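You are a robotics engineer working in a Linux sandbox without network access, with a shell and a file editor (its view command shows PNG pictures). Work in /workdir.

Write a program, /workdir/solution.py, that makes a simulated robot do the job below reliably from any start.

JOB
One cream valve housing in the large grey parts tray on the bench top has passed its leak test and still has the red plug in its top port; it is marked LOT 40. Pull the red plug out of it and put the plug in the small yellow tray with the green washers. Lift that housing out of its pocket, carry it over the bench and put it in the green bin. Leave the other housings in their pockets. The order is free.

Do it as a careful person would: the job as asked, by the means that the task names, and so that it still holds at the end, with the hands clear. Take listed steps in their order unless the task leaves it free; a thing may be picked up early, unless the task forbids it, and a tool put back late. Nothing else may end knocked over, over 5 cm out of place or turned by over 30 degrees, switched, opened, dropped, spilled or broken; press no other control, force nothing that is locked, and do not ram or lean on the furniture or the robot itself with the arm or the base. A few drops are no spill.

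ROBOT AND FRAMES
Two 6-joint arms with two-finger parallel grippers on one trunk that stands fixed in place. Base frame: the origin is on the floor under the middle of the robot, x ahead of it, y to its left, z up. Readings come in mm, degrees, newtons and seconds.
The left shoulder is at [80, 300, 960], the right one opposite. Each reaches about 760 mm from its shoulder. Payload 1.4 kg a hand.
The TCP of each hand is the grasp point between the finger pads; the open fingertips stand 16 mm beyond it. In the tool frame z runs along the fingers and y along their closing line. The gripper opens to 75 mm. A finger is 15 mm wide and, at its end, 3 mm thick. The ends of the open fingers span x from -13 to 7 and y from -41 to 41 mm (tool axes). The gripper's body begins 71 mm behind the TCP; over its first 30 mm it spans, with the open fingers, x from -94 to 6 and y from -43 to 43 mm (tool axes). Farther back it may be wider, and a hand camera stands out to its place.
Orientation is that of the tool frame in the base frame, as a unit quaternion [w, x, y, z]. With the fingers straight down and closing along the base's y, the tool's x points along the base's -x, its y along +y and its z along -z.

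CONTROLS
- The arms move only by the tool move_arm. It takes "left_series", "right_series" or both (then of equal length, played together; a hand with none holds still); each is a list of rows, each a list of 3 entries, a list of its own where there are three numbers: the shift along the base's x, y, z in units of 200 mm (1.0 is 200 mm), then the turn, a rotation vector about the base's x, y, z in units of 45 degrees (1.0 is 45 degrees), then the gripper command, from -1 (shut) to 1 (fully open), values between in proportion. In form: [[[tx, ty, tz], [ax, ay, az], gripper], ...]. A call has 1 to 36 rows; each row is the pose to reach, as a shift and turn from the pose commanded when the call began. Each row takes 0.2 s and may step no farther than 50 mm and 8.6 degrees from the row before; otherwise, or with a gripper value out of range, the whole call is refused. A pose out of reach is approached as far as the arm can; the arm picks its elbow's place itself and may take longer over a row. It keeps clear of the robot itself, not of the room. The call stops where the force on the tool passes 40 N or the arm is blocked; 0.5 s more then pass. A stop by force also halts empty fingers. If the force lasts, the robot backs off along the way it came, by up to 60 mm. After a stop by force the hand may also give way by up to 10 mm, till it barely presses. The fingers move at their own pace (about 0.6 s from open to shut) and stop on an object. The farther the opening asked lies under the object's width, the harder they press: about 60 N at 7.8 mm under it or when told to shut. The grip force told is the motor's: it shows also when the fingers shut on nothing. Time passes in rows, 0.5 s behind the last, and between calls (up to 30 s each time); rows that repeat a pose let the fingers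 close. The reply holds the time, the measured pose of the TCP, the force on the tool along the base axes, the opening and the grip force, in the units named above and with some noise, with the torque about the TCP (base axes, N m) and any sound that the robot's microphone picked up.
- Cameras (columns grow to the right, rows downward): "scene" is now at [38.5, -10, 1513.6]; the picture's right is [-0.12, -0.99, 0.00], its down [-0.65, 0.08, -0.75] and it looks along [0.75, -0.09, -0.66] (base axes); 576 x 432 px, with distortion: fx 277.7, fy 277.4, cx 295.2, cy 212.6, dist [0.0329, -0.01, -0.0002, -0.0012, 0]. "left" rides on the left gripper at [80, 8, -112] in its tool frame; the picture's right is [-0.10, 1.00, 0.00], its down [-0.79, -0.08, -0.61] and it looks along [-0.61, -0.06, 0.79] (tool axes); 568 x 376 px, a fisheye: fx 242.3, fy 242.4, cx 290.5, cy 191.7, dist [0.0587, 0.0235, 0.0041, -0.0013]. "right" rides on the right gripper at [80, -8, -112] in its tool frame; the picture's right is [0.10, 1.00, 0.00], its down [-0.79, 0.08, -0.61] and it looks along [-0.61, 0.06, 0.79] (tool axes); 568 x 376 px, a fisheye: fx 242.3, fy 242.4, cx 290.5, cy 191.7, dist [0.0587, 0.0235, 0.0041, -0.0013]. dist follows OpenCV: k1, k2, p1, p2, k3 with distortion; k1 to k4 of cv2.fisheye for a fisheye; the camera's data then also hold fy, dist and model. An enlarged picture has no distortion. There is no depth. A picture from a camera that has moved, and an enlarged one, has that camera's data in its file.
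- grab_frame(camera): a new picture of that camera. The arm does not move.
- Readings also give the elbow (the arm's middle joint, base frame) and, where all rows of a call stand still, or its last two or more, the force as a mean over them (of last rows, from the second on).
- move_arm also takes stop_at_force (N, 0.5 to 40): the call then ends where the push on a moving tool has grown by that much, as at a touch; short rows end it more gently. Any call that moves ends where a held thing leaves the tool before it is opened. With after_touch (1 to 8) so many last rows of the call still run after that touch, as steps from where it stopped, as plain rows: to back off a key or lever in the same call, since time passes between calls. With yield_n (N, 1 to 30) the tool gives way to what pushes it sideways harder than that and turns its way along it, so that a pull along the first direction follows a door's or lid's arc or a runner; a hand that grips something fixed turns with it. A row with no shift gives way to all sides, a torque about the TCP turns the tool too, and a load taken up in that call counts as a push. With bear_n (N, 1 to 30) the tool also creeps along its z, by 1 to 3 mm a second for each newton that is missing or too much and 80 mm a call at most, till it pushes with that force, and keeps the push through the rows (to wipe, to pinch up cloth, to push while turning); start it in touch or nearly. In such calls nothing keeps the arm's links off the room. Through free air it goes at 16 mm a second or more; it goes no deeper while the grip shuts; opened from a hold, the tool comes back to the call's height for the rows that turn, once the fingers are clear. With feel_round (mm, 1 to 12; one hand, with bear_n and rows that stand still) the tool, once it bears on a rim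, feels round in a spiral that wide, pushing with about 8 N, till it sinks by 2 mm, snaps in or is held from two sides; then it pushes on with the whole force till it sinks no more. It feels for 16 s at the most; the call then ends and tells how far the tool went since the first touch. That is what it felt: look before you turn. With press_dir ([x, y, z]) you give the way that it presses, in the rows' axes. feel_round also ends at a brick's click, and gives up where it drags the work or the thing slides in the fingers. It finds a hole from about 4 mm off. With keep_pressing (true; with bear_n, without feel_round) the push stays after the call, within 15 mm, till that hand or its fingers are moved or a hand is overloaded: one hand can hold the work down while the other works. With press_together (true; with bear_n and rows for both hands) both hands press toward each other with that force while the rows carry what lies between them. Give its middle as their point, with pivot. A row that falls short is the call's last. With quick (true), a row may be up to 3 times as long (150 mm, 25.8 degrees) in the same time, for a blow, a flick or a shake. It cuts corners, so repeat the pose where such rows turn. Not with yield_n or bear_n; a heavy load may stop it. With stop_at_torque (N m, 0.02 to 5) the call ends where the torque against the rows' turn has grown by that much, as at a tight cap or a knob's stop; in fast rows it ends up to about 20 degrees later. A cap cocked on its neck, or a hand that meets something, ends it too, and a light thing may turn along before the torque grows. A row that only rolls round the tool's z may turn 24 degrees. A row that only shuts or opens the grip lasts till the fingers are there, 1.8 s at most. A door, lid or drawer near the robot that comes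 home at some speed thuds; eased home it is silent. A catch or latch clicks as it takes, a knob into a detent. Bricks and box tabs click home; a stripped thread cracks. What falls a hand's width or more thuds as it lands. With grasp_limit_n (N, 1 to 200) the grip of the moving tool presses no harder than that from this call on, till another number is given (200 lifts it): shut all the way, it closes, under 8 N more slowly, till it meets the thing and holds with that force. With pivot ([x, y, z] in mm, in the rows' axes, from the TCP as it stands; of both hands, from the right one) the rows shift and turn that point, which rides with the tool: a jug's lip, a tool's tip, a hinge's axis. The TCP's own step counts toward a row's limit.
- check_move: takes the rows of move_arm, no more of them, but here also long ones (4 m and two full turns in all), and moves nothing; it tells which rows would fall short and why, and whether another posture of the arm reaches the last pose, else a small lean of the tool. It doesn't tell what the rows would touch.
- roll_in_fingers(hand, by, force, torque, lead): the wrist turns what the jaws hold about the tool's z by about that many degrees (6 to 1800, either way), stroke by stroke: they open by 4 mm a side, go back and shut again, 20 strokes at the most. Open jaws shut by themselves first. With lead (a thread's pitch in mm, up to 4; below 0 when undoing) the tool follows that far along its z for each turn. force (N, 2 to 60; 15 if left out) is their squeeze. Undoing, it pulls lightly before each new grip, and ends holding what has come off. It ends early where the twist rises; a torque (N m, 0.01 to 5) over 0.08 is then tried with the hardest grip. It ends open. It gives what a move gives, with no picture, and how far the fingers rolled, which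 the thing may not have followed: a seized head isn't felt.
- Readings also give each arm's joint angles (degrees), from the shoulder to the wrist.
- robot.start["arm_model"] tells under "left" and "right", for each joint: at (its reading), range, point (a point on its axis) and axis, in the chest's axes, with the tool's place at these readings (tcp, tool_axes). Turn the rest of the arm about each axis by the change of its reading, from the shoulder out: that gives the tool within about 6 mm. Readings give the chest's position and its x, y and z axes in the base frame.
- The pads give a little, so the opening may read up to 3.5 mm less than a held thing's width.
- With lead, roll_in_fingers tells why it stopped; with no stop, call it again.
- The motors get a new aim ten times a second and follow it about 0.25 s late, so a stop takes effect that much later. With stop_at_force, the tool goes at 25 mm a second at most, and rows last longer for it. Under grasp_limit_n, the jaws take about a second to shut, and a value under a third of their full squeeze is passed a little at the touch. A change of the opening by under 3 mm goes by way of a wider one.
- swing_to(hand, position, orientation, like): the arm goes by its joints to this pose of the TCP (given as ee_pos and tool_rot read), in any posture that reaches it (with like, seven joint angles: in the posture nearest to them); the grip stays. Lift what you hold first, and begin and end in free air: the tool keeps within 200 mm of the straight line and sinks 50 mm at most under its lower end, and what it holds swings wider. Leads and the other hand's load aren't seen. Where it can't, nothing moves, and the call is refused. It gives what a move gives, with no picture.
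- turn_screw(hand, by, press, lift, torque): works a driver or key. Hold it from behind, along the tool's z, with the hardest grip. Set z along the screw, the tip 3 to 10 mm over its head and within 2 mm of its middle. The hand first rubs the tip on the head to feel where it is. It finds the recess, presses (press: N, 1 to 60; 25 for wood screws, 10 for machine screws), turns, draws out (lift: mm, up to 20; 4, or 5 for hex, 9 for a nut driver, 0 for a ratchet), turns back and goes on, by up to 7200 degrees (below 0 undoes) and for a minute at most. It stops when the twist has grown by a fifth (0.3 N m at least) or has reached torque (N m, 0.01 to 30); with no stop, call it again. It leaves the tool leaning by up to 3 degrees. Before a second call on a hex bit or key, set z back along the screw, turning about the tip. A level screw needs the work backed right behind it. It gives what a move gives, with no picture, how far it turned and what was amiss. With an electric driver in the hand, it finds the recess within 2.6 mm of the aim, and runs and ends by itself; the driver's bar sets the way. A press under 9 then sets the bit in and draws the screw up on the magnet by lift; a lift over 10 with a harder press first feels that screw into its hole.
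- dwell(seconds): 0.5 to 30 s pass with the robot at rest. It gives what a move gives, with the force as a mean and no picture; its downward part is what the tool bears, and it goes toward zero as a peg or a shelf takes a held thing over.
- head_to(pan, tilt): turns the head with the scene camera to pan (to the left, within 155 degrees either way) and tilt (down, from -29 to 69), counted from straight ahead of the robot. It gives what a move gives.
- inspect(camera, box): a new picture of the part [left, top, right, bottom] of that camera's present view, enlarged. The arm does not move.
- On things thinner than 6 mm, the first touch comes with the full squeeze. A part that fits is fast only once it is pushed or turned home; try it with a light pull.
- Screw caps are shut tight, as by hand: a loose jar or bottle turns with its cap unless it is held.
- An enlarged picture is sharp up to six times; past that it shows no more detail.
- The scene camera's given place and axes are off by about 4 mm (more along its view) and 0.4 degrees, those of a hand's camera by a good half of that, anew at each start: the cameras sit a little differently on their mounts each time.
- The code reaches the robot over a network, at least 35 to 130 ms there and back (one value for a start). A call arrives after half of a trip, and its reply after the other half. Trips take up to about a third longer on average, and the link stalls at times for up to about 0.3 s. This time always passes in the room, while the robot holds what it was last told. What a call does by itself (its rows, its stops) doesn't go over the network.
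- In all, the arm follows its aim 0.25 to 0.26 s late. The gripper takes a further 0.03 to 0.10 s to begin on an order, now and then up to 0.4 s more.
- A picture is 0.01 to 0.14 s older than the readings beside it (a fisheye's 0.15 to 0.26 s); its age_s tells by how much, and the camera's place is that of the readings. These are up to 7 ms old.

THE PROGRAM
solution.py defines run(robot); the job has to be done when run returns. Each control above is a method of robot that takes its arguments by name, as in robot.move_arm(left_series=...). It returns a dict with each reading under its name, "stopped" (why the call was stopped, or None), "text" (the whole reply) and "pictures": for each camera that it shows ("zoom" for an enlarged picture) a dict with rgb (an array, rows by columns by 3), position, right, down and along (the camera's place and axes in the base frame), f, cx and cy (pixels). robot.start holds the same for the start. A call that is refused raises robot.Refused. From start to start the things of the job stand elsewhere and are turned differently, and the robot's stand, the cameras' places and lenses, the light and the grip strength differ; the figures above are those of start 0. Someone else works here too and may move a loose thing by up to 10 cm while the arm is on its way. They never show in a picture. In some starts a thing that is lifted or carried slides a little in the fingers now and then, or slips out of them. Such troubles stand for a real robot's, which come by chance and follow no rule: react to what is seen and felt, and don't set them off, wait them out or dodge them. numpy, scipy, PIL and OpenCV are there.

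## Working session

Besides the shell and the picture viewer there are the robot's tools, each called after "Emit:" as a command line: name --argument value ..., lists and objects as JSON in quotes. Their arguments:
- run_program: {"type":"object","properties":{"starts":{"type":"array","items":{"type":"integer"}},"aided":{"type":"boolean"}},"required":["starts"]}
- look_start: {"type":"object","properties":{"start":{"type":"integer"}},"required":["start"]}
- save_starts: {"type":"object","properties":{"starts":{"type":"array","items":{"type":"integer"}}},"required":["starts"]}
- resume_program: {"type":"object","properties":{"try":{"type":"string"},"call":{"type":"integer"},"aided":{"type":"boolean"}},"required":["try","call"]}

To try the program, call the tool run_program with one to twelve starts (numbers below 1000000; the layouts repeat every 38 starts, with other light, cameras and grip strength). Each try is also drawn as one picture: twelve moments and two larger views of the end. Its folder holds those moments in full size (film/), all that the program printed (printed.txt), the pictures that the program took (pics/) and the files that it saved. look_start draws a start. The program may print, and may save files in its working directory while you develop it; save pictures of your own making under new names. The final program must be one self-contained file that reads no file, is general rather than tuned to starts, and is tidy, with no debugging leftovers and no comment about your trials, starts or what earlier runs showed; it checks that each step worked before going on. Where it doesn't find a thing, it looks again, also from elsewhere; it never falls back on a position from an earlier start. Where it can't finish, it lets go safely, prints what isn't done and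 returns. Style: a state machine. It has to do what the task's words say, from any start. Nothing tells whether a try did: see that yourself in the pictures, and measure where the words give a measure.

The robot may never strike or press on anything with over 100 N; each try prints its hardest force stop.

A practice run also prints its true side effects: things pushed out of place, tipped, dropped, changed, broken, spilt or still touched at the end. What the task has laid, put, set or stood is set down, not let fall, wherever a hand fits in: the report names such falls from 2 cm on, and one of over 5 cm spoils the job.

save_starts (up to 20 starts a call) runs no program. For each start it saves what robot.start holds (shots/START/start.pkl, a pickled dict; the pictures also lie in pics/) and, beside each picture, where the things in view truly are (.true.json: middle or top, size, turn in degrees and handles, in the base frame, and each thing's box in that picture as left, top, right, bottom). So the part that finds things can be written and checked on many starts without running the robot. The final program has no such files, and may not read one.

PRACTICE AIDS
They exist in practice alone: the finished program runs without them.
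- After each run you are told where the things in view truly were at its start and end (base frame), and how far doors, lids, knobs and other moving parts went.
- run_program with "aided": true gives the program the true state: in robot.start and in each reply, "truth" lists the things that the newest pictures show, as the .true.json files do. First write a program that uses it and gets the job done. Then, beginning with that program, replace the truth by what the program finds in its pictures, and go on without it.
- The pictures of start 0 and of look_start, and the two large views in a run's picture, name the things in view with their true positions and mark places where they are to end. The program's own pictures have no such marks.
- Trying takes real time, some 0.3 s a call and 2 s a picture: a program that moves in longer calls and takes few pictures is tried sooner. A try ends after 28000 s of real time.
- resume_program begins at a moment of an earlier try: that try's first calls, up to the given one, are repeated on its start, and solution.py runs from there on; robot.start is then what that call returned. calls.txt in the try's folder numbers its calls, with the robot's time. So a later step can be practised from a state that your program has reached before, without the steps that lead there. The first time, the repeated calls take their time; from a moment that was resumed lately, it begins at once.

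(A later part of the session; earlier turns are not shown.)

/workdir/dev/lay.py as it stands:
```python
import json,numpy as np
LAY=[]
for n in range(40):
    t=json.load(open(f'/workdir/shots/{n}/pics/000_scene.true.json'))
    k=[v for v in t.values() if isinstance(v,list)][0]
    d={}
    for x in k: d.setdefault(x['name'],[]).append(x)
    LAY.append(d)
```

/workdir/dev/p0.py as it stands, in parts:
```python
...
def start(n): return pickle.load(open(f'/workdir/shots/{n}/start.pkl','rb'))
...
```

```bash
cd /workdir && cat src/50_rig.py src/60_job.py
```

```text
# ------------------------------------------------------------------ the robot

OPEN = 75
TRUNK = (np.eye(4), Solid([box((-200, 130), span(200), (0, 1600))]))


class Setback(Exception):
    """A step did not work out, so the job has to be looked over."""


class Hand:
    """What is known of one arm: its readings, and the thing in its fingers."""

    def __init__(self, side, readings):
        self.side, self.readings = side, readings
        self.linkage = Linkage(readings['arm_model'][side], readings['chest position'])
        self.mount = inverse(self.pose) @ Camera(readings['pictures'][side]).pose
        self.opening = OPEN
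        self.load, self.held = None, None

    @property
    def pose(self):
        pose = shift(self.readings[self.side + '_ee_pos'])
        pose[:3, :3] = Rotation.from_quat(np.roll(self.readings[self.side + '_tool_rot'], -1)).as_matrix()
        return pose

    @property
    def width(self):
        return self.readings[self.side + '_grip_width']

    def room(self, poses):
        return self.linkage.joints(poses)[1]

    def solid(self, opening=None):
        return hand_solid(self.side, 2 * round((self.width if opening is None else opening) / 2))

    def skin(self, spacing):
        """Points on the hand and on its load, in the tool frame."""
        load = [apply(self.held, self.load.solid.skin(spacing))] if self.load else []
        return np.vstack([self.solid().skin(spacing), *load])

    def limbs(self):
        """The upper arm and the forearm, roughly, as an obstacle."""
        links = self.linkage.links(self.linkage.joints(self.pose)[0])
        shoulder, elbow, wrist = (apply(links[i], self.linkage.points[i]) for i in (1, 2, 3))
        cube = box(span(40), span(40), span(40))
        return np.eye(4), Solid([np.vstack([cube + elbow, cube + end]) for end in (shoulder, wrist)])

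    def obstacles(self):
        load = [(self.pose @ self.held, self.load.solid)] if self.load else []
        return [(self.pose, self.solid()), self.limbs(), *load]


class Rig:
    """The robot's moves and looks."""

    def __init__(self, robot):
        self.robot, self.readings = robot, dict(robot.start)
        self.left, self.right = self.hands = Hand('left', self.readings), Hand('right', self.readings)
        self.cameras = {name: Camera(picture) for name, picture in robot.start['pictures'].items()}
        self.whites = {}

    def other(self, hand):
        return self.right if hand is self.left else self.left

    def call(self, control, **arguments):
        """Call a control, take in its readings and notice a load that has gone."""
        try:
            reply = getattr(self.robot, control)(**arguments)
        except self.robot.Refused as refusal:
            raise Setback(f'{control} was refused: {refusal}')
        self.readings.update(reply)
        for hand in self.hands:
            if hand.load and hand.width < LEAST_WIDTH[hand.load.name]:
                name, hand.load = hand.load.name, None
                raise Setback(f'the {name} slipped out of the {hand.side} hand')
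        return reply

    def drive(self, steps):
        """Play steps, counted from the present pose, on one hand or on both."""
        rows = {hand.side + '_series': [[(step[:3] / 200).tolist(), (step[3:] / 45).tolist(), 2 * hand.opening / OPEN - 1]
                                        for step in series] for hand, series in steps.items()}
        reply = self.call('move_arm', **rows)
        if reply['stopped']:
            raise Setback(f'a move was stopped: {reply["stopped"]}')
        return reply

    def follow(self, hand, path, pace):
        """Move along finely spaced poses, by at most pace mm and 7 degrees a row."""
        steps = step_between(path[:-1], path[1:])
        way = np.r_[0, np.cumsum(np.maximum(norm(steps[:, :3]) / pace, norm(steps[:, 3:]) / 7))]
        count = int(way[-1]) + 1
        marks = np.interp(np.linspace(0, way[-1], count + 1)[1:], way, np.arange(len(way)))
        index = np.minimum(marks.astype(int), len(steps) - 1)
        rows = np.concatenate([path[:1], stepped(path[index], steps[index] * (marks - index)[:, None])])
        for first in range(0, count, 22):
            self.drive({hand: step_between(rows[first], rows[first + 1:first + 23])})

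    def move(self, hand, goal, pace=20):
        if hand.room(goal) < -10:
            raise Setback(f'the {hand.side} hand cannot reach its goal')
        self.follow(hand, np.array([hand.pose, goal]), pace)

    def settle(self, hand, goal, tolerance, pace=15):
        """Move straight to a pose, and go on correcting, since friction holds the joints back."""
        for _ in range(9):
            error = step_between(hand.pose, goal)
            if norm(error[:3]) < tolerance and norm(error[3:]) < max(tolerance, 1.5):
                return
            self.move(hand, goal, pace)
        if norm(place(hand.pose) - place(goal)) > tolerance + 6:
            raise Setback(f'the {hand.side} hand is held back')

    def travel(self, hand, goal, obstacles, front=None):
        """Move to a pose along a bow of the joints that clears the obstacles and keeps a load beyond x = front."""
        linkage, skin = hand.linkage, hand.skin(26)
        obstacles = [*obstacles, *self.other(hand).obstacles(), TRUNK]
        ends = np.array([hand.pose, goal])
        start, end = linkage.joints(ends)[0]
        shares = np.linspace(0, 1, 15)[1:-1, None]
        gaps = clearance(ends, skin, obstacles)
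        wanted = np.minimum(45, np.minimum(gaps[0] + 80 * shares, gaps[1] + 80 * (1 - shares)))

        def route(bows, share):
            middle = np.clip((start + end) / 2 + bows, linkage.limits[:, 0] + 4, linkage.limits[:, 1] - 4)
            share = share[..., None]
            return linkage.pose((1 - share) ** 2 * start + 2 * share * (1 - share) * middle + share ** 2 * end)

        def spare(bows):
            poses = route(bows, shares)
            worst = np.minimum(clearance(poses, skin, obstacles, 45) - wanted, 0).min(0)
            if hand.load:
                worst += np.minimum(place(poses)[..., 0] - min(front, *place(ends)[:, 0]), 0).min(0) / 4
            return worst - norm(bows) / 30

        bow = np.zeros(6)
        if spare(bow[None])[0] < -3:
            bow, score = search(lambda bows: -norm(bows), spare, [span(100)] * 6, rounds=5, count=48)
            if score < -35:
                raise Setback(f'there is no free way for the {hand.side} hand')
        self.follow(hand, route(bow, np.linspace(0, 1, 60)), 28 if hand.load else 42)

    def grip(self, hand, opening):
        hand.opening = opening
        self.drive({hand: np.zeros((2, 6))})

    def release(self, hand, opening):
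        hand.load = None
        self.grip(hand, opening)

    def view(self, name, picture):
        if name not in self.whites:
            self.whites[name] = white_of(picture['rgb'])
        view = View(picture, self.whites[name])
        for hand in self.hands:
            if name == 'scene':
                for obstacle in hand.obstacles():
                    view.hide(*obstacle)
            elif name == hand.side:
                view.hide(hand.pose, Solid(finger_pieces(round(hand.width))))
        return view

    def look(self, name):
        picture = self.call('grab_frame', camera=name)['pictures'][name]
        self.cameras[name] = Camera(picture)
        return self.view(name, picture)

    def zoom(self, name, points, margin):
        """A picture of these points with a margin round them: enlarged, unless they fill the view."""
        camera = self.cameras[name]
        if name != 'scene':
            self.call('dwell', seconds=.5)
            hand = self.left if name == 'left' else self.right
            camera.pose = hand.pose @ hand.mount
        pixels = camera.project(points)
        margin *= camera.focal[0] / norm(points.mean(0) - place(camera.pose))
        low = np.clip(pixels.min(0) - margin, 0, camera.size - 20).astype(int)
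        high = np.clip(pixels.max(0) + margin, low + 20, camera.size).astype(int)
        if (high - low).max() > 340:
            return self.look(name)
        if name not in self.whites:
            self.look(name)
        return self.view(name, self.call('inspect', camera=name, box=[*low.tolist(), *high.tolist()])['pictures']['zoom'])


# ------------------------------------------------------------------ the job

Grasp = namedtuple('Grasp', 'pose opening widths')
TUBE = Grasp(shift([-51, 0, 17]) @ aim(0, 65), OPEN, (30, 48))
TOWER = Grasp(shift([59, 0, 33]) @ aim(180, 30), 64, (22, 50))
TAB = Grasp(PLUG_SEAT @ shift([0, 2, -.5]) @ aim(90, 50) @ shift([-7, 0, -16]), 20, (1.5, 6))
LEAST_WIDTH = {'housing': 15, 'plug': 1.2}

Container = namedtuple('Container', 'thing height area walls floor entry leeway headings tilt')
TRAY_GOAL = Container(YELLOW_TRAY, 12, 1200, TRAY, WASHER_TOP - 2, 80, (14, 8), [span(180)], 80)
BIN_GOAL = Container(GREEN_BIN, 60, 8000, BIN_WALLS, BIN_FLOOR, 175, (30, 35), [(-135, -45), (45, 135)], 30)

PARKED = {'left': shift([290, 490, 1130]) @ aim(15, 50), 'right': shift([290, -490, 1130]) @ aim(-15, 50)}
GAZES = [(0, 48), (25, 45), (-25, 45), (0, 62), (0, 34)]
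LEVEL = (20, 20, 2, .4, .4, 10)
HEADINGS = turn(Z, np.arange(0, 360, 15))


def back(distance):
    """A pose this far back along the fingers."""
    return shift(np.multiply.outer(distance, -Z))


class Job:
    """The state machine: each state does one step and names the next."""

    def __init__(self, robot):
        self.rig = Rig(robot)
        self.left, self.right = self.rig.hands
        self.poses, self.neighbours = {}, []
        self.front = None

    # ---- finding things

    def obstacles(self, *without):
        solids = {'bin': BIN_BLOCK, 'tray': TRAY_BLOCK, 'housing': HOUSING}
        things = [(pose, solids[name]) for name, pose in self.poses.items() if name in solids and name not in without]
        return [(shift(Z * BENCH_HEIGHT), BENCH), *self.neighbours, *things]

    def scan(self, spot):
        """Look over the bench, with the hands parked and from other angles if need be, till spot finds something."""
        for gaze in [None, *GAZES]:
            if gaze:
                self.park(self.rig.hands)
                self.rig.call('head_to', pan=gaze[0], tilt=gaze[1])
            found = spot(self.rig.look('scene'))
            if found is not None:
                return found
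        return None

    def spot_container(self, view, container):
        thing = container.thing
        for blob in view.blobs(thing.parts[0].colour, BENCH_HEIGHT + container.height, container.area)[:3]:
            guesses = shift(blob.mean(0) - Z * container.height) @ HEADINGS
            close = self.rig.zoom('scene', apply(guesses, thing.solid.corners).reshape(-1, 3), 10)
            pose = locate(close, thing, guesses, 60, LEVEL, standing=True, tries=4)
            if pose is not None:
                return pose

    def find_container(self, container):
        name = container.thing.name
        pose = self.scan(lambda view: self.spot_container(view, container))
        if pose is None:
            raise Setback(f'the {name} is nowhere to be seen')
        self.poses[name] = pose

    def spot_pocketed(self, view):
        height = BENCH_HEIGHT + POCKET_HEIGHT + PLUG_SEAT[2, 3]
        for blob in sorted(view.blobs('red', height, 120, 1500), key=lambda blob: norm(blob.mean(0)))[:4]:
            guesses = shift(blob.mean(0)) @ HEADINGS @ inverse(PLUG_SEAT)
            close = self.rig.zoom('scene', apply(guesses, POCKETED.corners).reshape(-1, 3), 5)
            pose = locate(close, POCKETED_HOUSING, guesses, 20, LEVEL, standing=True)
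            if pose is not None:
                return pose

    def map_neighbours(self, pocket):
        """Take the other cream things in line with the pocket, and the tray under them all, as obstacles."""
        view = self.rig.look('scene')
        self.neighbours, row = [], [0]
        for blob in view.blobs('cream', place(pocket)[2], 1500):
            blob = apply(inverse(pocket), blob)
            if abs(blob[:, 0].mean()) < 80 and abs(blob[:, 1].mean()) > 60 and blob[:, 1].mean() > -100:
                sides = np.percentile(blob[:, 1], [3, 97])
                self.neighbours.append((pocket, Solid([box(span(76), sides, span(POCKET_HEIGHT - 8))])))
                row += list(sides)
        tray = box((-116, 214), (min(row) - 78, max(row) + 78), (-POCKET_HEIGHT, 22 - POCKET_HEIGHT))
        self.neighbours.append((pocket, Solid([tray])))

    def sight(self, hand, thing, guesses, slack, spread, loyalty=0):
        """Where a hand's camera sees a thing, in the frame of that arm's readings."""
        guesses = np.reshape(guesses, (-1, 4, 4))
        for more in (1, 2):
            view = self.rig.zoom(hand.side, apply(guesses, thing.solid.corners).reshape(-1, 3), more * slack / 2)
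            pose = locate(view, thing, guesses, more * slack, spread, tries=len(guesses), loyalty=loyalty)
            if pose is not None:
                return pose
        raise Setback(f'the {hand.side} camera does not find the {thing.name}')

    def check_hold(self, hand):
        """Measure how the load sits in the fingers, in case it has slid."""
        swings = turn(Y, np.array([0, -10, 10, -20, 20, -32, 32]))
        pose = self.sight(hand, hand.load, hand.pose @ swings @ hand.held, 12, (4, 4, 4, 1, 1, 1), loyalty=.006)
        hand.held = inverse(hand.pose) @ pose

    # ---- moving

    def travel(self, hand, goal, *without):
        self.rig.travel(hand, goal, self.obstacles(*without), self.front)

    def park(self, hands):
        for hand in hands:
            if not hand.load and norm(place(hand.pose) - place(PARKED[hand.side])) > 40:
                self.travel(hand, PARKED[hand.side])

    def close_in(self, hand, thing, pose, grasp, stations, spread):
        """Steer a hand by its camera, from station to station, onto a grasp and shut it there."""
        hand.opening = grasp.opening
        self.travel(hand, pose @ stations[0])
        for index, station in enumerate(stations):
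            for _ in range(3):
                self.rig.settle(hand, pose @ station, 3 if index else 8)
                seen = self.sight(hand, thing, pose, 15 if index else 45, spread)
                error, pose = norm(place(seen @ grasp.pose) - place(pose @ grasp.pose)), seen
                if error < (6 if index else 15):
                    break
        self.rig.settle(hand, pose @ grasp.pose, 1.2, pace=10)
        self.rig.grip(hand, 0)
        if not grasp.widths[0] < hand.width < grasp.widths[1]:
            self.rig.grip(hand, grasp.opening)
            self.rig.move(hand, pose @ stations[0])
            raise Setback(f'the {hand.side} hand missed its hold on the {thing.name}')
        return pose

    def plan_meeting(self, holder, stations, strains, drop):
        """A pose for the held housing that both arms reach, also when strained, and that is clear all round."""
        helper, grip = self.rig.other(holder), inverse(holder.held)
        obstacles, avoided = self.obstacles(), place(self.poses['tray'])[:2]
        holder_skin, helper_skin = apply(grip, holder.skin(26)), helper.solid(40).skin(26)

        def poses(x):
            return shift(x[:, :3]) @ turn(Z, x[:, 3]) @ turn(Y, x[:, 4]) @ turn(X, x[:, 5])

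        def room(x):
            pose = poses(x)
            return np.min([holder.room(pose @ strain @ grip) for strain in strains]
                          + [helper.room(pose @ station) for station in stations], axis=0)

        def cost(x):
            return (x[:, 2] - BENCH_HEIGHT) / 40 + 6 * ramp(norm(x[:, :2] - avoided), 160, 80)

        def score(x):
            pose = poses(x)
            gaps = [clearance(pose @ shift(-Z * drop), holder_skin, obstacles),
                    *(clearance(pose @ station, helper_skin, obstacles) for station in stations[:2])]
            return np.minimum(np.min([room(x), *gaps], axis=0), 50) - cost(x)

        bounds = [(self.front + 30, self.front + 130), (-60, 220), (BENCH_HEIGHT + 90, BENCH_HEIGHT + 280),
                  (-130, 0), span(45), (-30, 75)]
        best, quality = search(lambda x: np.minimum(room(x), 50) - cost(x), score, bounds, count=100)
        if quality < 5:
            raise Setback('there is no place where the hands can meet')
        return poses(best[None])[0]

    def plan_descent(self, hand, container, target):
        """Hand poses, in the container's frame, from above it down to where the load touches its floor."""
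        grip, corners = inverse(hand.held), hand.load.solid.corners
        name = container.thing.name
        obstacles = [(target, container.walls), *self.obstacles(name)[1:]]
        skin, bare = hand.skin(16), hand.solid().skin(26)

        def paths(x, shares):
            lie = turn(Z, x[:, 2]) @ turn(Y, x[:, 3]) @ turn(X, x[:, 4])
            height = container.floor - apply(lie, corners)[..., 2].min(-1)
            low = target @ shift(np.c_[x[:, :2], height]) @ lie @ grip
            across = np.cross(unit((place(low) - hand.linkage.points[0]) * (X + Y)), Z)
            rise = np.c_[x[:, 5:7], np.full(len(x), container.entry), across * x[:, 7:]]
            return stepped(low, np.multiply.outer(shares, rise))

        def cost(x):
            sight = apply(inverse(paths(x, 1.) @ hand.mount), apply(target, Z * container.height))
            aside = np.degrees(np.arctan2(abs(sight[:, :2]), sight[:, 2:])) - (40, 24)
            return abs(x[:, 3:5]).sum(1) / 16 + norm(x[:, :2]) / 25 + norm(x[:, 5:]) / 80 + np.maximum(aside, 0).sum(1) / 4

        def rough(x):
            return np.minimum(hand.room(paths(x, [1, 0])).min(0), 30) - cost(x)

        def fine(x):
            poses = paths(x, [1, .75, .5, .25, 0])
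            gaps = np.minimum(clearance(poses, skin, obstacles, 30), clearance(poses, bare, [(target, BENCH)], 30))
            return np.minimum(hand.room(poses), gaps).min(0) - cost(x)

        plans = [search(rough, fine, [*map(span, container.leeway), headings, span(container.tilt),
                                      span(container.tilt), span(100), span(100), (-10, 40)], rounds=9, count=100)
                 for headings in container.headings]
        best, quality = max(plans, key=lambda plan: plan[1])
        if quality < -8:
            raise Setback(f'the {hand.side} hand cannot get into the {name}')
        return inverse(target) @ paths(best[None], [1, .65, .3, 0])[:, 0]

    def set_down(self, hand, container):
        """Carry the load to a container, lower it by the hand's camera, let go and come back out."""
        thing = container.thing
        self.find_container(container)
        target = self.poses[thing.name]
        self.travel(hand, target @ self.plan_descent(hand, container, target)[0])
        self.check_hold(hand)
        target = self.sight(hand, thing, [target, target @ turn(Z, 180)], 50, (25, 25, 25, 5, 5, 10))
        path = self.plan_descent(hand, container, target)
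        for station in path[:-1]:
            self.rig.settle(hand, target @ station, 3)
            target = self.sight(hand, thing, target, 15, (8, 8, 8, 2, 2, 3))
        self.rig.settle(hand, target @ path[-1], 2.5, pace=10)
        self.rig.release(hand, min(hand.width + 14, OPEN))
        for station in path[-2::-1]:
            self.rig.move(hand, target @ station)

    # ---- the states

    def begin(self):
        for hand in self.rig.hands:
            rise = max(BENCH_HEIGHT + 130 - place(hand.pose)[2], 0)
            self.rig.move(hand, shift(Z * rise) @ hand.pose, pace=40)
        self.park(self.rig.hands)
        self.rig.call('head_to', pan=GAZES[0][0], tilt=GAZES[0][1])
        return 'survey'

    def survey(self):
        pocket = self.scan(self.spot_pocketed)
        if pocket is None:
            raise Setback('no housing with a red plug is to be seen')
        self.poses['housing'], self.front = pocket, place(pocket)[0] - 80
        self.map_neighbours(pocket)
        for container in (TRAY_GOAL, BIN_GOAL):
            self.find_container(container)
        return 'lift_housing'

    def lift_housing(self):
        hand = self.left
        pose = self.close_in(hand, POCKETED_HOUSING, self.poses['housing'], TUBE,
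                             TUBE.pose @ back([110, 45]), (15, 15, 15, 5, 1, 5))
        hand.load, hand.held = PLUGGED_HOUSING, inverse(hand.pose) @ pose
        del self.poses['housing']
        self.rig.move(hand, shift(Z * 80) @ hand.pose, pace=12)
        self.check_hold(hand)
        return 'pull_plug'

    def pull_plug(self):
        holder, puller = self.left, self.right
        stations = shift(np.outer([20, 10, 6], Z)) @ TAB.pose @ back([75, 30, 12])
        meeting = self.plan_meeting(holder, [stations[0], TAB.pose, shift(Z * 80) @ TAB.pose],
                                    [np.eye(4), shift(-Z * 80)], 60)
        self.travel(holder, meeting @ inverse(holder.held))
        self.rig.settle(holder, meeting @ inverse(holder.held), 8)
        pose = self.close_in(puller, PLUGGED_HOUSING, holder.pose @ holder.held, TAB, stations, (15, 15, 15, 6, 6, 6))
        puller.load, puller.held = RED_PLUG, inverse(puller.pose) @ pose @ PLUG_SEAT

        axis, starts = pose[:3, 2], {hand: hand.pose for hand in self.rig.hands}
        goals = {holder: shift(-9 * axis) @ holder.pose, puller: shift(11 * axis) @ puller.pose}
        for _ in range(22):
            self.rig.drive({hand: np.outer([.5, 1], step_between(hand.pose, goals[hand])) for hand in goals})
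            if (place(puller.pose - starts[puller]) - place(holder.pose - starts[holder])) @ axis > 18:
                break
        else:
            raise Setback('the plug does not come out')
        holder.load = OPEN_HOUSING
        self.rig.move(puller, shift(25 * axis) @ puller.pose @ back(50))
        self.check_hold(puller)
        return 'stow_plug'

    def stow_plug(self):
        self.travel(self.left, shift([self.front + 50, place(self.neighbours[-1][0])[1] + 60, BENCH_HEIGHT + 150])
                    @ turn(Z, -15) @ inverse(self.left.held))
        self.set_down(self.right, TRAY_GOAL)
        return 'hand_over'

    def hand_over(self):
        giver, taker = self.left, self.right
        self.check_hold(giver)
        stations = TOWER.pose @ back([95, 45])
        grip = inverse(giver.held)
        meeting = self.plan_meeting(giver, [stations[0], TOWER.pose], [np.eye(4), grip @ back(70) @ giver.held], 15)
        self.park([taker])
        self.travel(giver, meeting @ grip)
        self.rig.settle(giver, meeting @ grip, 8)
        pose = self.close_in(taker, OPEN_HOUSING, giver.pose @ giver.held, TOWER, stations, (15, 15, 15, 6, 4, 6))
        taker.load, taker.held = OPEN_HOUSING, inverse(taker.pose) @ pose
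        self.rig.release(giver, OPEN)
        self.rig.move(giver, giver.pose @ back(75))
        self.park([giver])
        self.check_hold(taker)
        return 'stow_housing'

    def stow_housing(self):
        self.set_down(self.right, BIN_GOAL)
        self.park(self.rig.hands)
        return None

    def run(self):
        state = 'begin'
        while state:
            state = getattr(self, state)()


def run(robot):
    Job(robot).run()
```

```bash
cd /workdir && cat mk.sh && cat dev/trace.py && cat dev/p0.py && cat dev/sheet.py; ls; ls dev
```

```text
#!/bin/bash
cd /workdir; cat src/*.py > solution.py; [ "$1" = final ] || cat dev/trace.py $1 >> solution.py; python3 -m py_compile solution.py; rm -rf __pycache__


# ---- DEV TRACE (not part of the final program)
import pickle as _pk, time as _tm
np.set_printoptions(precision=1, suppress=True, linewidth=200)
_LOG = open('trace.txt', 'w')
_S = {'t': 0, 'n': 0, 'job': None, 'looks': []}
def _say(*a):
    print(f"{_S['n']:3d} {_S['t']:6.1f}", *a, file=_LOG, flush=True)
def _p(T):
    R = Rotation.from_matrix(T[:3, :3]).as_euler('ZYX', degrees=True)
    return f'{place(T).round().astype(int).tolist()}{R.round().astype(int).tolist()}'.replace(' ', '')
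def _wrap(cls, name, after=None, before=None):
    f = getattr(cls, name) if isinstance(cls, type) else cls[name]
    def g(*a, **k):
        if before: before(*a, **k)
        t = _tm.process_time()
        try: r = f(*a, **k)
        except Setback as e:
            if not hasattr(e, 'said'): e.said = 1; _say('SETBACK in', name, e)
            raise
        _S['dt'] = _tm.process_time() - t
        if after: after(r, *a, **k)
        return r
    if isinstance(cls, type): setattr(cls, name, g)
    else: cls[name] = g
def _pre(self, control, **k): _S['n'] += 1
def _call(r, self, control, **k):
    _S['t'] = self.readings['time']
    ex = [l for l in r['text'].split('\n') if l and not l.startswith(('time', 'left_', 'right_', 'chest', 'head', 'left joints', 'right joints'))]
    if ex and control not in ('grab_frame', 'inspect'): _say('   TEXT', ex)
    if 'truth' in r and control in ('grab_frame', 'inspect'): _S['truth'] = r['truth']
_wrap(Rig, 'call', _call, _pre)
def _view(v, self, name, picture): v.rgb, v.picture, v.n, v.name, v.white = picture['rgb'], picture, _S['n'], name, self.whites[name]
_wrap(Rig, 'view', _view)
_fit = fit
def fit(*a):
    s = _fit(*a); _S.setdefault('fits', []).append(s); return s
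def _locate(r, view, thing, guesses, *a, **k):
    fits = _S.pop('fits', []); b = max(fits, key=lambda s: s.quality) if fits else None
    if r is not None: b = [s for s in fits if s.pose is r][0]
    g = np.reshape(guesses, (-1, 4, 4))[0]
    names = {'housing': 'valve housing', 'plug': 'red port plug', 'tray': 'yellow small parts tray', 'bin': 'green parts bin'}
    tr = [x for x in _S.get('truth', []) if x['name'] == names[thing.name] and b and norm(np.array(x['centre']) - place(b.pose)) < 110]
    _say('  see', view.name, thing.name, 'OK' if r is not None else 'FAIL', b and _p(b.pose), [round(float(s.quality), 2) for s in fits], 'd', b and step_between(g, b.pose).round().astype(int).tolist(), *[(x['centre'], x['yaw'], x['tilt']) for x in tr[:1]])
    if b:
        im = view.rgb.copy()
        for part in thing.parts:
            P, N, d, w, vis = measure(view, thing, part, b.pose, 2)
            for u, ww, vv in zip(view.project(apply(b.pose, P)), w, vis):
                cv2.circle(im, tuple(int(q) for q in np.clip(np.round(u), -999, 9999)), 1, (255, 0, 255) if ww > .3 else (0, 255, 255) if not vv else (0, 0, 255), -1)
        cv2.putText(im, f'{view.n} {thing.name} {b.quality:.2f}', (5, 20), 0, .7, (255, 255, 0), 2)
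        _pk.dump(dict(picture=view.picture, white=view.white, hidden=view.maps['hidden'] > .5, name=thing.name, parts=len(thing.parts), pocket=thing is POCKETED_HOUSING, pose=b.pose, q=b.quality, guesses=guesses, args=(a, k), cam=view.name, truth=tr[:1]), open(f'fit_{view.n:03d}.pkl', 'wb'))
        cv2.imwrite(f'fit_{view.n:03d}.jpg', im[:, :, ::-1])
_wrap(globals(), 'locate', _locate)
_wrap(globals(), 'search', lambda r, *a, **k: _say('  search', r[0].round().astype(int).tolist(), round(r[1], 1), f"{_S['dt']:.1f}s"))
_wrap(Rig, 'grip', lambda r, self, hand, o: _say('  grip', hand.side, round(o), hand.width, _p(hand.pose)))
_wrap(Rig, 'travel', lambda r, self, hand, goal, *a: _say('  travel', hand.side, _p(goal), step_between(goal, hand.pose).round().astype(int).tolist()))
def _settle(r, self, hand, goal, tol, **k):
    if tol < 3: _say('  settle', hand.side, step_between(goal, hand.pose), 'room', round(float(hand.room(goal))))
_wrap(Rig, 'settle', _settle)
_wrap(Job, 'check_hold', lambda r, self, hand: _say('  held', hand.side, _p(inverse(hand.held)), hand.width))
for _n in [n for n in vars(Job) if list(vars(Job)).index(n) >= list(vars(Job)).index('begin') and callable(getattr(Job, n)) and n != 'run']:
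    _wrap(Job, _n, before=lambda self, *a, _n=_n: _say('STATE', _n))
import pickle,time,glob
for f in ('10_geometry','20_shapes','30_vision','40_planning'): exec(open(f'/workdir/src/{f}.py').read())
exec(open('/workdir/dev/lay.py').read())
np.set_printoptions(precision=1,suppress=True,linewidth=160)
def start(n): return pickle.load(open(f'/workdir/shots/{n}/start.pkl','rb'))
def arms(s): return {h:Linkage(s['arm_model'][h],s['chest position']) for h in ('left','right')}
def truth(n,name,z=None):
    t=LAY[n][name][0]; return shift(t['centre'][:2]+[z if z is not None else t['centre'][2]])@turn(Z,t['yaw'])
def picture(n):
    d=json.load(open(n+'.json')); d['rgb']=cv2.imread(n+'.png')[:,:,::-1].copy(); return d
def grid(ims,n,path):
    h=max(i.shape[0] for i in ims);w=max(i.shape[1] for i in ims)
    o=np.zeros((h*((len(ims)+n-1)//n),w*n,3),np.uint8)
    for k,i in enumerate(ims): o[k//n*h:k//n*h+i.shape[0],k%n*w:k%n*w+i.shape[1]]=i if i.ndim==3 else i[...,None]
    cv2.imwrite(path,o[:,:,::-1])
def overlay(rgb,view,thing,pose):
    im=rgb.copy()
    for part in thing.parts:
        P,N,d,w,vis=measure(view,thing,part,pose,2)
        for a,ww,v in zip(view.project(apply(pose,P)),w,vis):
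            cv2.circle(im,tuple(int(k) for k in np.clip(np.round(a),-999,9999)),1,(255,0,255) if ww>.3 else (0,255,255) if not v else (0,0,255),-1)
    return im
def paint(v):
    cols=dict(red=(255,0,0),green=(0,255,0),yellow=(255,200,0),cream=(255,255,255),dark=(0,0,120),hidden=(0,80,80))
    return np.clip(sum(v.maps[k][...,None]*np.array(c) for k,c in cols.items()),0,255).astype(np.uint8)
import sys,cv2,glob,numpy as np
run=glob.glob(f'/workdir/runs/{sys.argv[1]}*')[0]; ns=sys.argv[2:]
fs=[f'{run}/fit_{int(n):03d}.jpg' if n.isdigit() else glob.glob(f'{run}/{n}*')[-1] for n in ns] or sorted(glob.glob(run+'/fit_*.jpg'))
k=min(len(fs),4 if len(fs)>6 or len(fs)==4 else 3) if len(fs)<13 else 6; s=min(568,1560//k)
o=np.zeros((s*((len(fs)+k-1)//k),s*k,3),np.uint8)
for i,f in enumerate(fs):
    im=cv2.imread(f); r=s/max(im.shape[:2]); im=cv2.resize(im,None,fx=r,fy=r,interpolation=cv2.INTER_AREA)[:s,:s]
    o[i//k*s:i//k*s+im.shape[0],i%k*s:i%k*s+im.shape[1]]=im
cv2.imwrite('/workdir/pics/sheet.png',o)
dev
mk.sh
pics
runs
shots
solution.py
src
start0
tab.py
T.pkl
b1.py
cam.py
e1.py
e2.py
e3.py
e4.py
e5.py
e6.py
e7.py
e8.py
fit.py
handm.py
hp.pkl
kin.py
lay.py
m1.py
m2.py
m3.py
mv.py
p0.py
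reach.py
s1.py
s2.py
shape.py
shapeopt.py
sheet.py
t1.py
t2.py
t3.py
t4.py
trace.py
util.py
v1.py
```

```bash
cd /workdir && ls runs | tail; ls runs/014*/ | head -50; cat runs/014*/trace.txt | cut -c1-200; cat dev/lay.py
```

```text
012_start4
012_start9
013_start1
013_start4
013_start9
014_start0
015_start2
015_start30
015_start35
015_start5
calls.txt
film
film.png
fit_007.jpg
fit_010.jpg
fit_012.jpg
fit_016.jpg
fit_020.jpg
fit_027.jpg
fit_033.jpg
fit_036.jpg
fit_039.jpg
fit_042.jpg
fit_056.jpg
fit_059.jpg
fit_062.jpg
fit_064.jpg
fit_068.jpg
fit_071.jpg
fit_074.jpg
fit_081.jpg
fit_088.jpg
fit_091.jpg
fit_096.jpg
fit_104.jpg
fit_106.jpg
fit_110.jpg
fit_112.jpg
fit_116.jpg
fit_122.jpg
fit_126.jpg
pics
printed.txt
solution.py
trace.txt
  0    0.0 STATE begin
  3    5.4   travel left [290,490,1130][-165,50,-180] [3, 2, 4, 0, 0, 0]
  4    7.5   travel right [290,-490,1130][165,50,180] [-2, 0, -3, 0, 1, 0]
  5    8.7 STATE survey
  7    8.7   see scene housing OK [532,158,962][-1,0,0] [np.float64(0.93), np.float64(0.69), np.float64(0.92)] d [0, 0, 2, 0, 0, -1] ([526.0, 163.0, 960.0], 0.0, 0)
 10    8.7   see scene tray OK [561,-20,901][137,0,0] [np.float64(1.0), np.float64(1.0), np.float64(1.0), np.float64(1.0)] d [-7, -2, 1, 0, 0, 137] ([555.0, -14.0, 912.0], -42.0, 0)
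 12    8.7   see scene bin OK [539,-282,902][8,0,0] [np.float64(0.94), np.float64(0.94), np.float64(0.87), np.float64(0.87)] d [-9, 2, 2, 0, 0, 8] ([535.0, -275.0, 962.0], 8.0, 0)
 12    8.7 STATE lift_housing
 13   12.1   travel left [382,160,1025][179,65,180] [1, -3, -2, 1, 0, 0]
 16   13.1   see left housing OK [524,162,968][-2,0,5] [np.float64(0.73)] d [-8, 3, 6, 5, 0, -2] ([526.0, 163.0, 960.0], 0.0, 0)
 20   16.4   see left housing OK [520,162,966][-2,1,7] [np.float64(0.53)] d [-5, 1, -2, 2, 0, 1] ([526.0, 163.0, 960.0], 0.0, 0)
 23   19.6   settle left [ 0.7 -0.6  0.3  0.1  0.2  0.1] room 121
 24   21.0   grip left 0 37.6 [470,161,984][164,63,164]
 27   23.9   see left housing OK [521,159,1038][-4,-8,7] [np.float64(0.58), np.float64(0.57), np.float64(0.22)] d [3, -4, 11, -2, -12, -2] ([523.0, 162.0, 1020.0], 1.0, 4)
 27   23.9   held left [-50,2,17][178,53,177] 37.6
 27   23.9 STATE pull_plug
 27   23.9   search [529, 150, 1068, -37, 9, 49] 45.8 0.1s
 28   26.4   travel left [484,169,1089][101,24,124] [-1, 1, 6, -2, 1, -1]
 28   26.4   search [7, -6, 9, -2, -3, -6] -0.5 0.2s
 29   30.5   travel right [448,49,1109][105,79,54] [1, -1, 9, 0, -1, 0]
 33   32.2   see right housing OK [518,165,1087][-26,14,46] [np.float64(0.84)] d [-9, 15, 13, 2, 5, 12] ([532.0, 160.0, 1060.0], -28.0, 45)
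 36   34.4   see right housing OK [518,160,1084][-26,14,46] [np.float64(0.9)] d [0, -5, -3, 1, -1, 0] ([532.0, 160.0, 1060.0], -28.0, 45)
 39   37.0   see right housing OK [517,161,1083][-26,14,47] [np.float64(0.77)] d [-1, 0, -1, 1, 0, 0] ([532.0, 160.0, 1060.0], -28.0, 45)
 42   39.1   see right housing OK [517,160,1082][-26,14,47] [np.float64(0.74)] d [0, 0, 0, 0, 0, 0] ([532.0, 160.0, 1060.0], -28.0, 45)
 45   41.7   settle right [ 0.5  0.5  0.9 -0.1  0.  -0.3] room 116
 46   42.8   grip right 0 3.0 [504,124,1111][127,74,64]
 53   49.8    TEXT ['heard: pop']
 56   52.2   see right plug OK [465,69,1155][-21,11,29] [np.float64(0.96), np.float64(0.97), np.float64(0.95)] d [0, 0, -2, -21, 6, 5] ([480.0, 75.0, 1138.0], -24.0, 49)
 56   52.2   held right [1,-9,13][-96,72,176] 3.0
 56   52.2 STATE stow_plug
 56   52.2   search [-24, -13, -30, -7, -11, -10] -1.5 0.2s
 57   56.2   travel left [454,233,1067][163,53,177] [-2, 3, 2, 1, 1, 1]
 59   56.2   see scene tray OK [562,-20,900][137,0,0] [np.float64(1.0), np.float64(1.0), np.float64(1.0), np.float64(1.0)] d [-7, -19, 0, 0, 0, 137] ([555.0, -14.0, 912.0], -42.0, 0)
 59   56.2   search [-3, -2, 148, 1, -21, -3, 10, 24] 21.4 0.3s
 60   59.2   travel right [558,-13,1029][171,72,155] [-3, -3, 8, 1, -1, 0]
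 62   60.2   see right plug OK [565,-11,1024][-73,6,3] [np.float64(0.87), np.float64(0.87), np.float64(0.86)] d [1, 0, -1, 0, 0, 0] ([571.0, -17.0, 1008.0], -76.0, 22)
 62   60.2   held right [1,-10,14][-96,72,175] 3.0
 64   61.4   see right tray OK [553,2,917][135,-1,-2] [np.float64(1.0), np.float64(1.0)] d [-8, 22, 16, 3, -1, -3] ([555.0, -14.0, 912.0], -42.0, 0)
 64   61.4   search [-1, 1, 142, 0, -22, 19, -16, 30] 22.1 0.3s
 68   64.6   see right tray OK [552,3,918][135,-1,-3] [np.float64(0.67)] d [-1, 1, 1, 0, 0, 0] ([555.0, -14.0, 912.0], -42.0, 0)
 71   66.9   see right tray OK [554,1,915][137,-2,-4] [np.float64(0.96)] d [2, -2, -2, 1, 0, 2] ([555.0, -14.0, 912.0], -42.0, 0)
 74   69.2   see right tray OK [555,-3,914][138,-2,-4] [np.float64(1.0)] d [1, -3, -2, 1, 0, 1] ([555.0, -14.0, 912.0], -42.0, 0)
 75   70.4   settle right [-0.2  0.7 -0.1  0.2 -0.4 -0.1] room 86
 76   71.6   grip right 17 16.8 [550,-7,953][-179,52,172]
 79   74.6 STATE hand_over
 81   75.7   see left housing OK [497,224,1050][-13,2,1] [np.float64(0.71), np.float64(0.72), np.float64(0.52)] d [-3, 1, 1, 0, 1, 1] ([499.0, 225.0, 1034.0], -11.0, 14)
 81   75.7   held left [-47,2,15][177,54,177] 36.8
 81   75.7   search [497, 158, 1027, -51, 0, 66] 46.8 0.1s
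 81   75.7   search [21, -20, -18, -12, 6, -10] -1.3 0.2s
 82   80.2   travel right [290,-490,1130][165,50,180] [3, -4, 8, 0, -2, 0]
 83   83.0   travel left [457,187,1035][77,17,104] [4, -1, -11, 0, 3, -1]
 84   83.9   search [3, -8, -3, 0, -8, -6] -0.5 0.1s
 85   88.8   travel right [481,9,1076][-24,11,-111] [-6, 4, 6, 0, 0, -1]
 88   90.6   see right housing OK [500,164,1041][-48,0,62] [np.float64(0.63)] d [3, 6, 12, -2, 4, 4] ([511.0, 165.0, 1017.0], -42.0, 61)
 91   92.7   see right housing OK [502,165,1039][-46,1,64] [np.float64(0.68)] d [1, 1, -2, 2, -1, 2] ([511.0, 165.0, 1017.0], -42.0, 61)
 96   96.7   see right housing OK [500,167,1037][-46,0,62] [np.float64(0.62)] d [-2, 2, -2, -2, 1, 0] ([511.0, 165.0, 1017.0], -42.0, 61)
 98   99.0   settle right [ 0.2  0.4 -0.2 -0.  -0.3  0.1] room 58
 99  100.2   grip right 0 31.0 [520,105,1051][-19,14,-115]
100  101.3   grip left 75 74.8 [459,186,1040][76,17,103]
102  106.1   travel left [290,490,1130][-165,50,-180] [-1, 1, -9, 0, 1, 0]
104  107.1   see right housing OK [497,162,1027][-43,3,60] [np.float64(0.71), np.float64(0.46), np.float64(0.71)] d [-1, -4, 1, 1, 1, 3] ([508.0, 164.0, 1007.0], -42.0, 59)
104  107.1   held right [55,0,33][0,26,180] 31.0
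104  107.1 STATE stow_housing
106  107.1   see scene bin OK [541,-284,900][7,0,0] [np.float64(0.6), np.float64(0.09), np.float64(0.36), np.float64(0.03)] d [-102, 78, 0, 0, 0, 7] ([535.0, -275.0, 962.0], 8.0, 0)
106  107.1   search [2, 11, -100, -18, 17, -64, -40, 29] 16.9 0.3s
106  107.1   search [2, 0, 96, -17, -15, -28, -9, 32] 18.5 0.2s
106  107.1   search [-5, -6, -10, -12, 1, -2] -0.6 0.2s
108  115.3   travel right [496,-252,1185][92,7,133] [2, 6, -6, -1, 3, 1]
110  116.3   see right housing OK [539,-285,1142][110,-11,-43] [np.float64(0.87), np.float64(0.88), np.float64(0.88)] d [2, -2, -3, -1, 0, -1] ([539.0, -281.0, 1128.0], 110.0, 39)
110  116.3   held right [56,0,37][0,25,179] 31.0
112  117.5   see right bin OK [550,-268,913][7,-3,2] [np.float64(0.82), np.float64(0.92)] d [9, 16, 13, 2, -2, 1] ([535.0, -275.0, 962.0], 8.0, 0)
112  117.5   search [5, 2, -97, -15, 17, -50, -11, 34] 17.6 0.3s
112  117.5   search [4, 0, 89, -15, -16, -44, -21, 30] 19.0 0.3s
116  121.0   see right bin OK [550,-266,914][8,-3,2] [np.float64(0.93)] d [1, 1, 2, 0, 0, 0] ([535.0, -275.0, 962.0], 8.0, 0)
122  126.1   see right bin OK [545,-267,910][7,-1,3] [np.float64(0.86)] d [-5, -1, -4, 0, 2, -1] ([535.0, -275.0, 962.0], 8.0, 0)
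126  129.5   see right bin OK [542,-270,908][7,-2,2] [np.float64(0.97)] d [-3, -3, -3, 0, 0, 0] ([535.0, -275.0, 962.0], 8.0, 0)
128  132.2   settle right [ 0.5  0.6  0.5  0.  -0.2 -0.1] room 31
129  133.4   grip right 45 45.3 [531,-230,1023][89,6,162]
133  140.2   travel right [290,-490,1130][165,50,180] [0, 2, 6, 1, 0, 1]
import json,numpy as np
LAY=[]
for n in range(40):
    t=json.load(open(f'/workdir/shots/{n}/pics/000_scene.true.json'))
    k=[v for v in t.values() if isinstance(v,list)][0]
    d={}
    for x in k: d.setdefault(x['name'],[]).append(x)
    LAY.append(d)
```

View /workdir/start0/pics/000_scene.png

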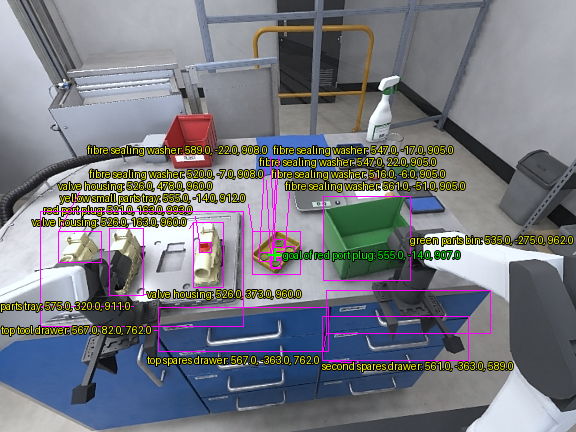

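View /workdir/runs/014_start0/film.png

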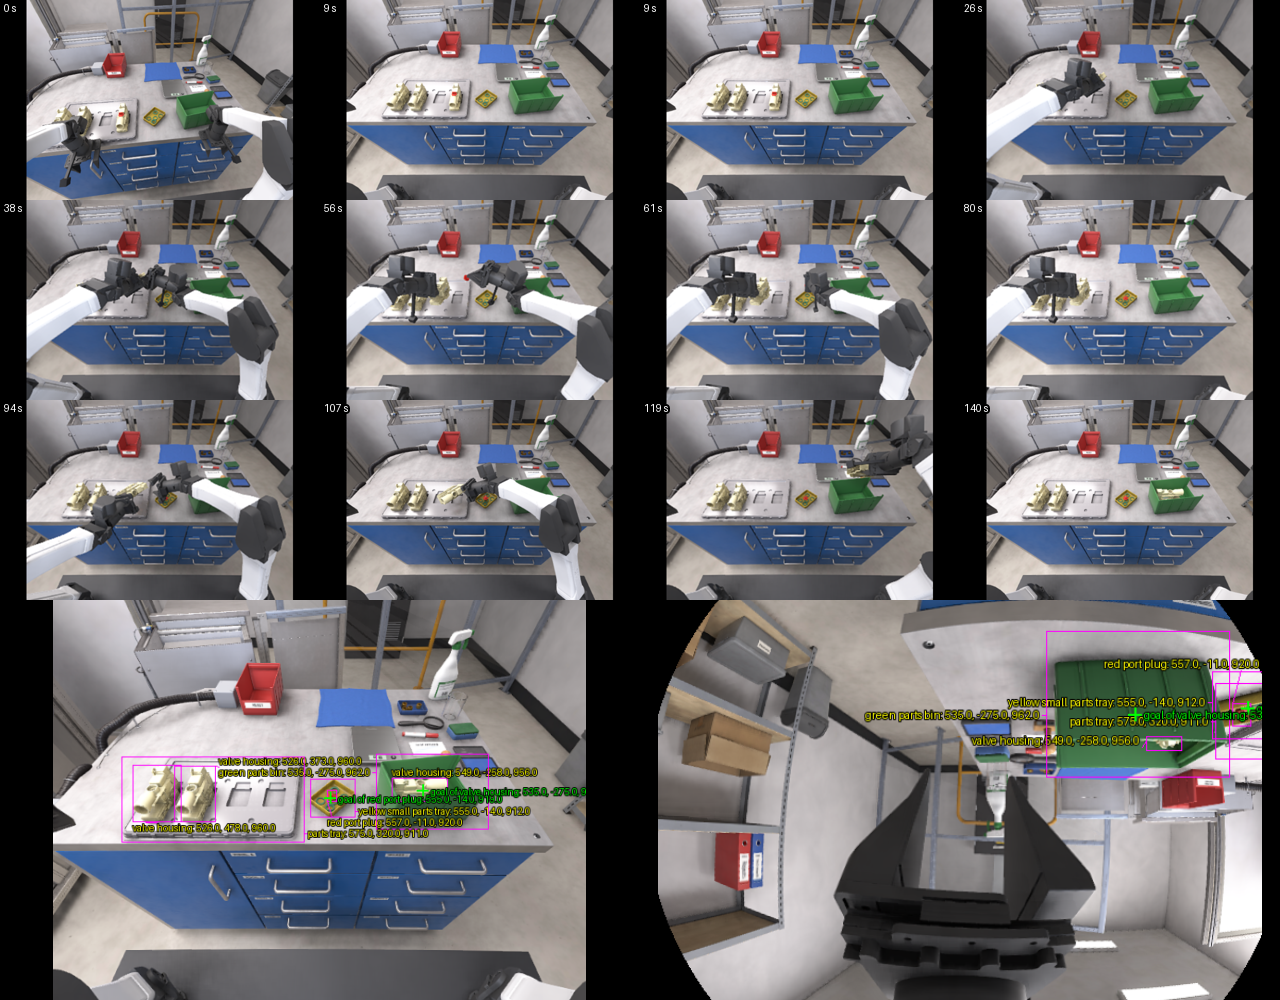

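```bash
cd /workdir && cat > dev/q1.py <<'E'
exec(open('/workdir/dev/p0.py').read())
for n in range(38):
    s=start(n); L=LAY[n]
    t=L['yellow small parts tray'][0]; b=L['green parts bin'][0]; p=L['red port plug'][0]
    print(n,np.round(s['left_ee_pos']).astype(int),np.round(s['right_ee_pos']).astype(int),'plug',np.round(p['centre'][:2]).astype(int),'tray',np.round(t['centre'][:2]).astype(int),int(t['yaw']),'bin',np.round(b['centre'][:2]).astype(int),int(b['yaw']), np.round(s['pictures']['scene']['position']).astype(int))
print(sorted({k for L in LAY for k in L}))
E
python3 dev/q1.py
```

```text
0 [307 300 886] [ 307 -299  884] plug [521 163] tray [555 -14] -42 bin [ 535 -275] 8 [  38  -10 1514]
1 [306 298 885] [ 300 -245  884] plug [521 263] tray [527  40] 2 bin [ 524 -227] -91 [  36  -18 1511]
2 [ 306  302 1033] [ 237 -463 1035] plug [471 113] tray [557 -93] 92 bin [ 448 -339] -140 [  26  -26 1499]
3 [303 298 888] [ 293 -378  885] plug [471 163] tray [479   5] -11 bin [ 482 -191] -92 [  35    2 1507]
4 [308 300 886] [ 307 -300  884] plug [521 213] tray [609  27] -107 bin [ 561 -194] 88 [  26    6 1494]
5 [398 303 885] [ 303 -302  884] plug [571 213] tray [618 -16] -93 bin [ 566 -257] -176 [  36  -19 1512]
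6 [ 306  302 1033] [ 238 -461 1034] plug [571 163] tray [558 -61] -81 bin [ 514 -285] 176 [  37  -23 1515]
7 [307 301 886] [ 303 -302  885] plug [521 263] tray [481  15] 174 bin [ 512 -216] -132 [  37   -2 1509]
8 [306 300 885] [ 299 -244  884] plug [521 213] tray [485  24] -62 bin [ 553 -236] 160 [  38  -16 1514]
9 [ 306  300 1033] [ 237 -463 1035] plug [471 163] tray [489 -25] -165 bin [ 458 -287] -133 [  30  -12 1501]
10 [304 300 889] [ 295 -376  884] plug [521 163] tray [501   3] 80 bin [ 525 -269] 41 [  29   -2 1498]
11 [306 300 885] [ 306 -299  885] plug [521 163] tray [508 -21] -40 bin [ 536 -230] 177 [  30  -19 1502]
12 [ 306  298 1033] [ 238 -461 1034] plug [471 113] tray [572 -85] 72 bin [ 485 -327] -155 [  20  -13 1489]
13 [300 244 884] [ 291 -378  885] plug [471 213] tray [503  19] -172 bin [ 495 -249] -95 [  28  -22 1500]
14 [308 300 885] [ 293 -379  884] plug [521 113] tray [612 -36] 164 bin [ 500 -310] -164 [  30  -16 1501]
15 [303 298 889] [ 294 -376  884] plug [521 163] tray [539  -1] -125 bin [ 501 -247] 134 [  33  -21 1508]
16 [303 300 891] [ 303 -300  884] plug [521 213] tray [490  65] -3 bin [ 518 -211] 10 [  38   -9 1512]
17 [ 307  303 1033] [ 237 -463 1034] plug [471 163] tray [456 -32] 74 bin [ 428 -243] 9 [  31   -8 1500]
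18 [302 302 887] [ 299 -244  884] plug [521 163] tray [579  -4] 142 bin [ 533 -230] -100 [  38  -20 1517]
19 [ 307  303 1033] [ 237 -462 1034] plug [521 163] tray [485 -51] 25 bin [ 506 -313] 72 [  34  -19 1503]
20 [398 303 885] [ 299 -246  884] plug [571 163] tray [522 -31] -54 bin [ 575 -323] -122 [  37  -20 1515]
21 [300 244 886] [ 300 -244  884] plug [471 113] tray [530 -68] -102 bin [ 516 -364] -167 [  21  -21 1491]
22 [307 300 885] [ 292 -376  884] plug [521 213] tray [521  14] -172 bin [ 505 -199] 168 [  27   -2 1492]
23 [401 301 889] [ 304 -300  884] plug [571 162] tray [607 -89] -123 bin [ 580 -312] 5 [  30   -8 1500]
24 [306 302 884] [ 293 -377  884] plug [521 213] tray [453  29] -51 bin [ 514 -252] -6 [  30   -3 1498]
25 [397 300 885] [ 306 -300  884] plug [571 163] tray [586   5] 149 bin [ 575 -238] -114 [  38   -1 1512]
26 [ 306  300 1033] [ 238 -462 1034] plug [471 213] tray [575  13] 86 bin [ 455 -243] -164 [  23    2 1491]
27 [305 302 886] [ 293 -379  884] plug [521 213] tray [602 -15] -161 bin [ 496 -252] 69 [  23  -21 1494]
28 [306 300 885] [ 294 -378  884] plug [521 163] tray [555  11] 175 bin [ 479 -206] 175 [  23   -5 1490]
29 [305 300 885] [ 295 -376  885] plug [521 213] tray [537  48] 129 bin [ 506 -238] -83 [  28   -6 1497]
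30 [397 301 885] [ 306 -301  884] plug [571 163] tray [658 -18] 146 bin [ 605 -254] -87 [  42    0 1519]
31 [306 303 884] [ 292 -375  884] plug [521 163] tray [561   2] -21 bin [ 544 -269] 84 [  41   -4 1519]
32 [ 306  302 1033] [ 237 -463 1034] plug [471 113] tray [492 -81] -70 bin [ 482 -268] 80 [  31  -11 1502]
33 [ 303  300 1033] [ 238 -461 1034] plug [521 163] tray [ 609 -108] -46 bin [ 501 -292] -101 [  31  -16 1502]
34 [307 298 885] [ 292 -377  884] plug [521 163] tray [506 -33] -39 bin [ 516 -248] 61 [  33  -13 1504]
35 [ 306  303 1033] [ 238 -461 1034] plug [521 163] tray [ 489 -151] -36 bin [ 512 -323] 86 [  30  -18 1502]
36 [397 300 885] [ 309 -301  885] plug [571 163] tray [567 -35] 112 bin [ 564 -266] -14 [  29   -6 1497]
37 [306 298 885] [ 306 -300  884] plug [521 163] tray [478 -12] 85 bin [ 560 -231] -170 [  33  -16 1505]
['fibre sealing washer', 'green parts bin', 'parts scale tare button', 'parts tray', 'red port plug', 'rubber stamp', 'second spares drawer', 'second tool drawer', 'top spares drawer', 'top tool drawer', 'valve housing', 'yellow small parts tray']
```

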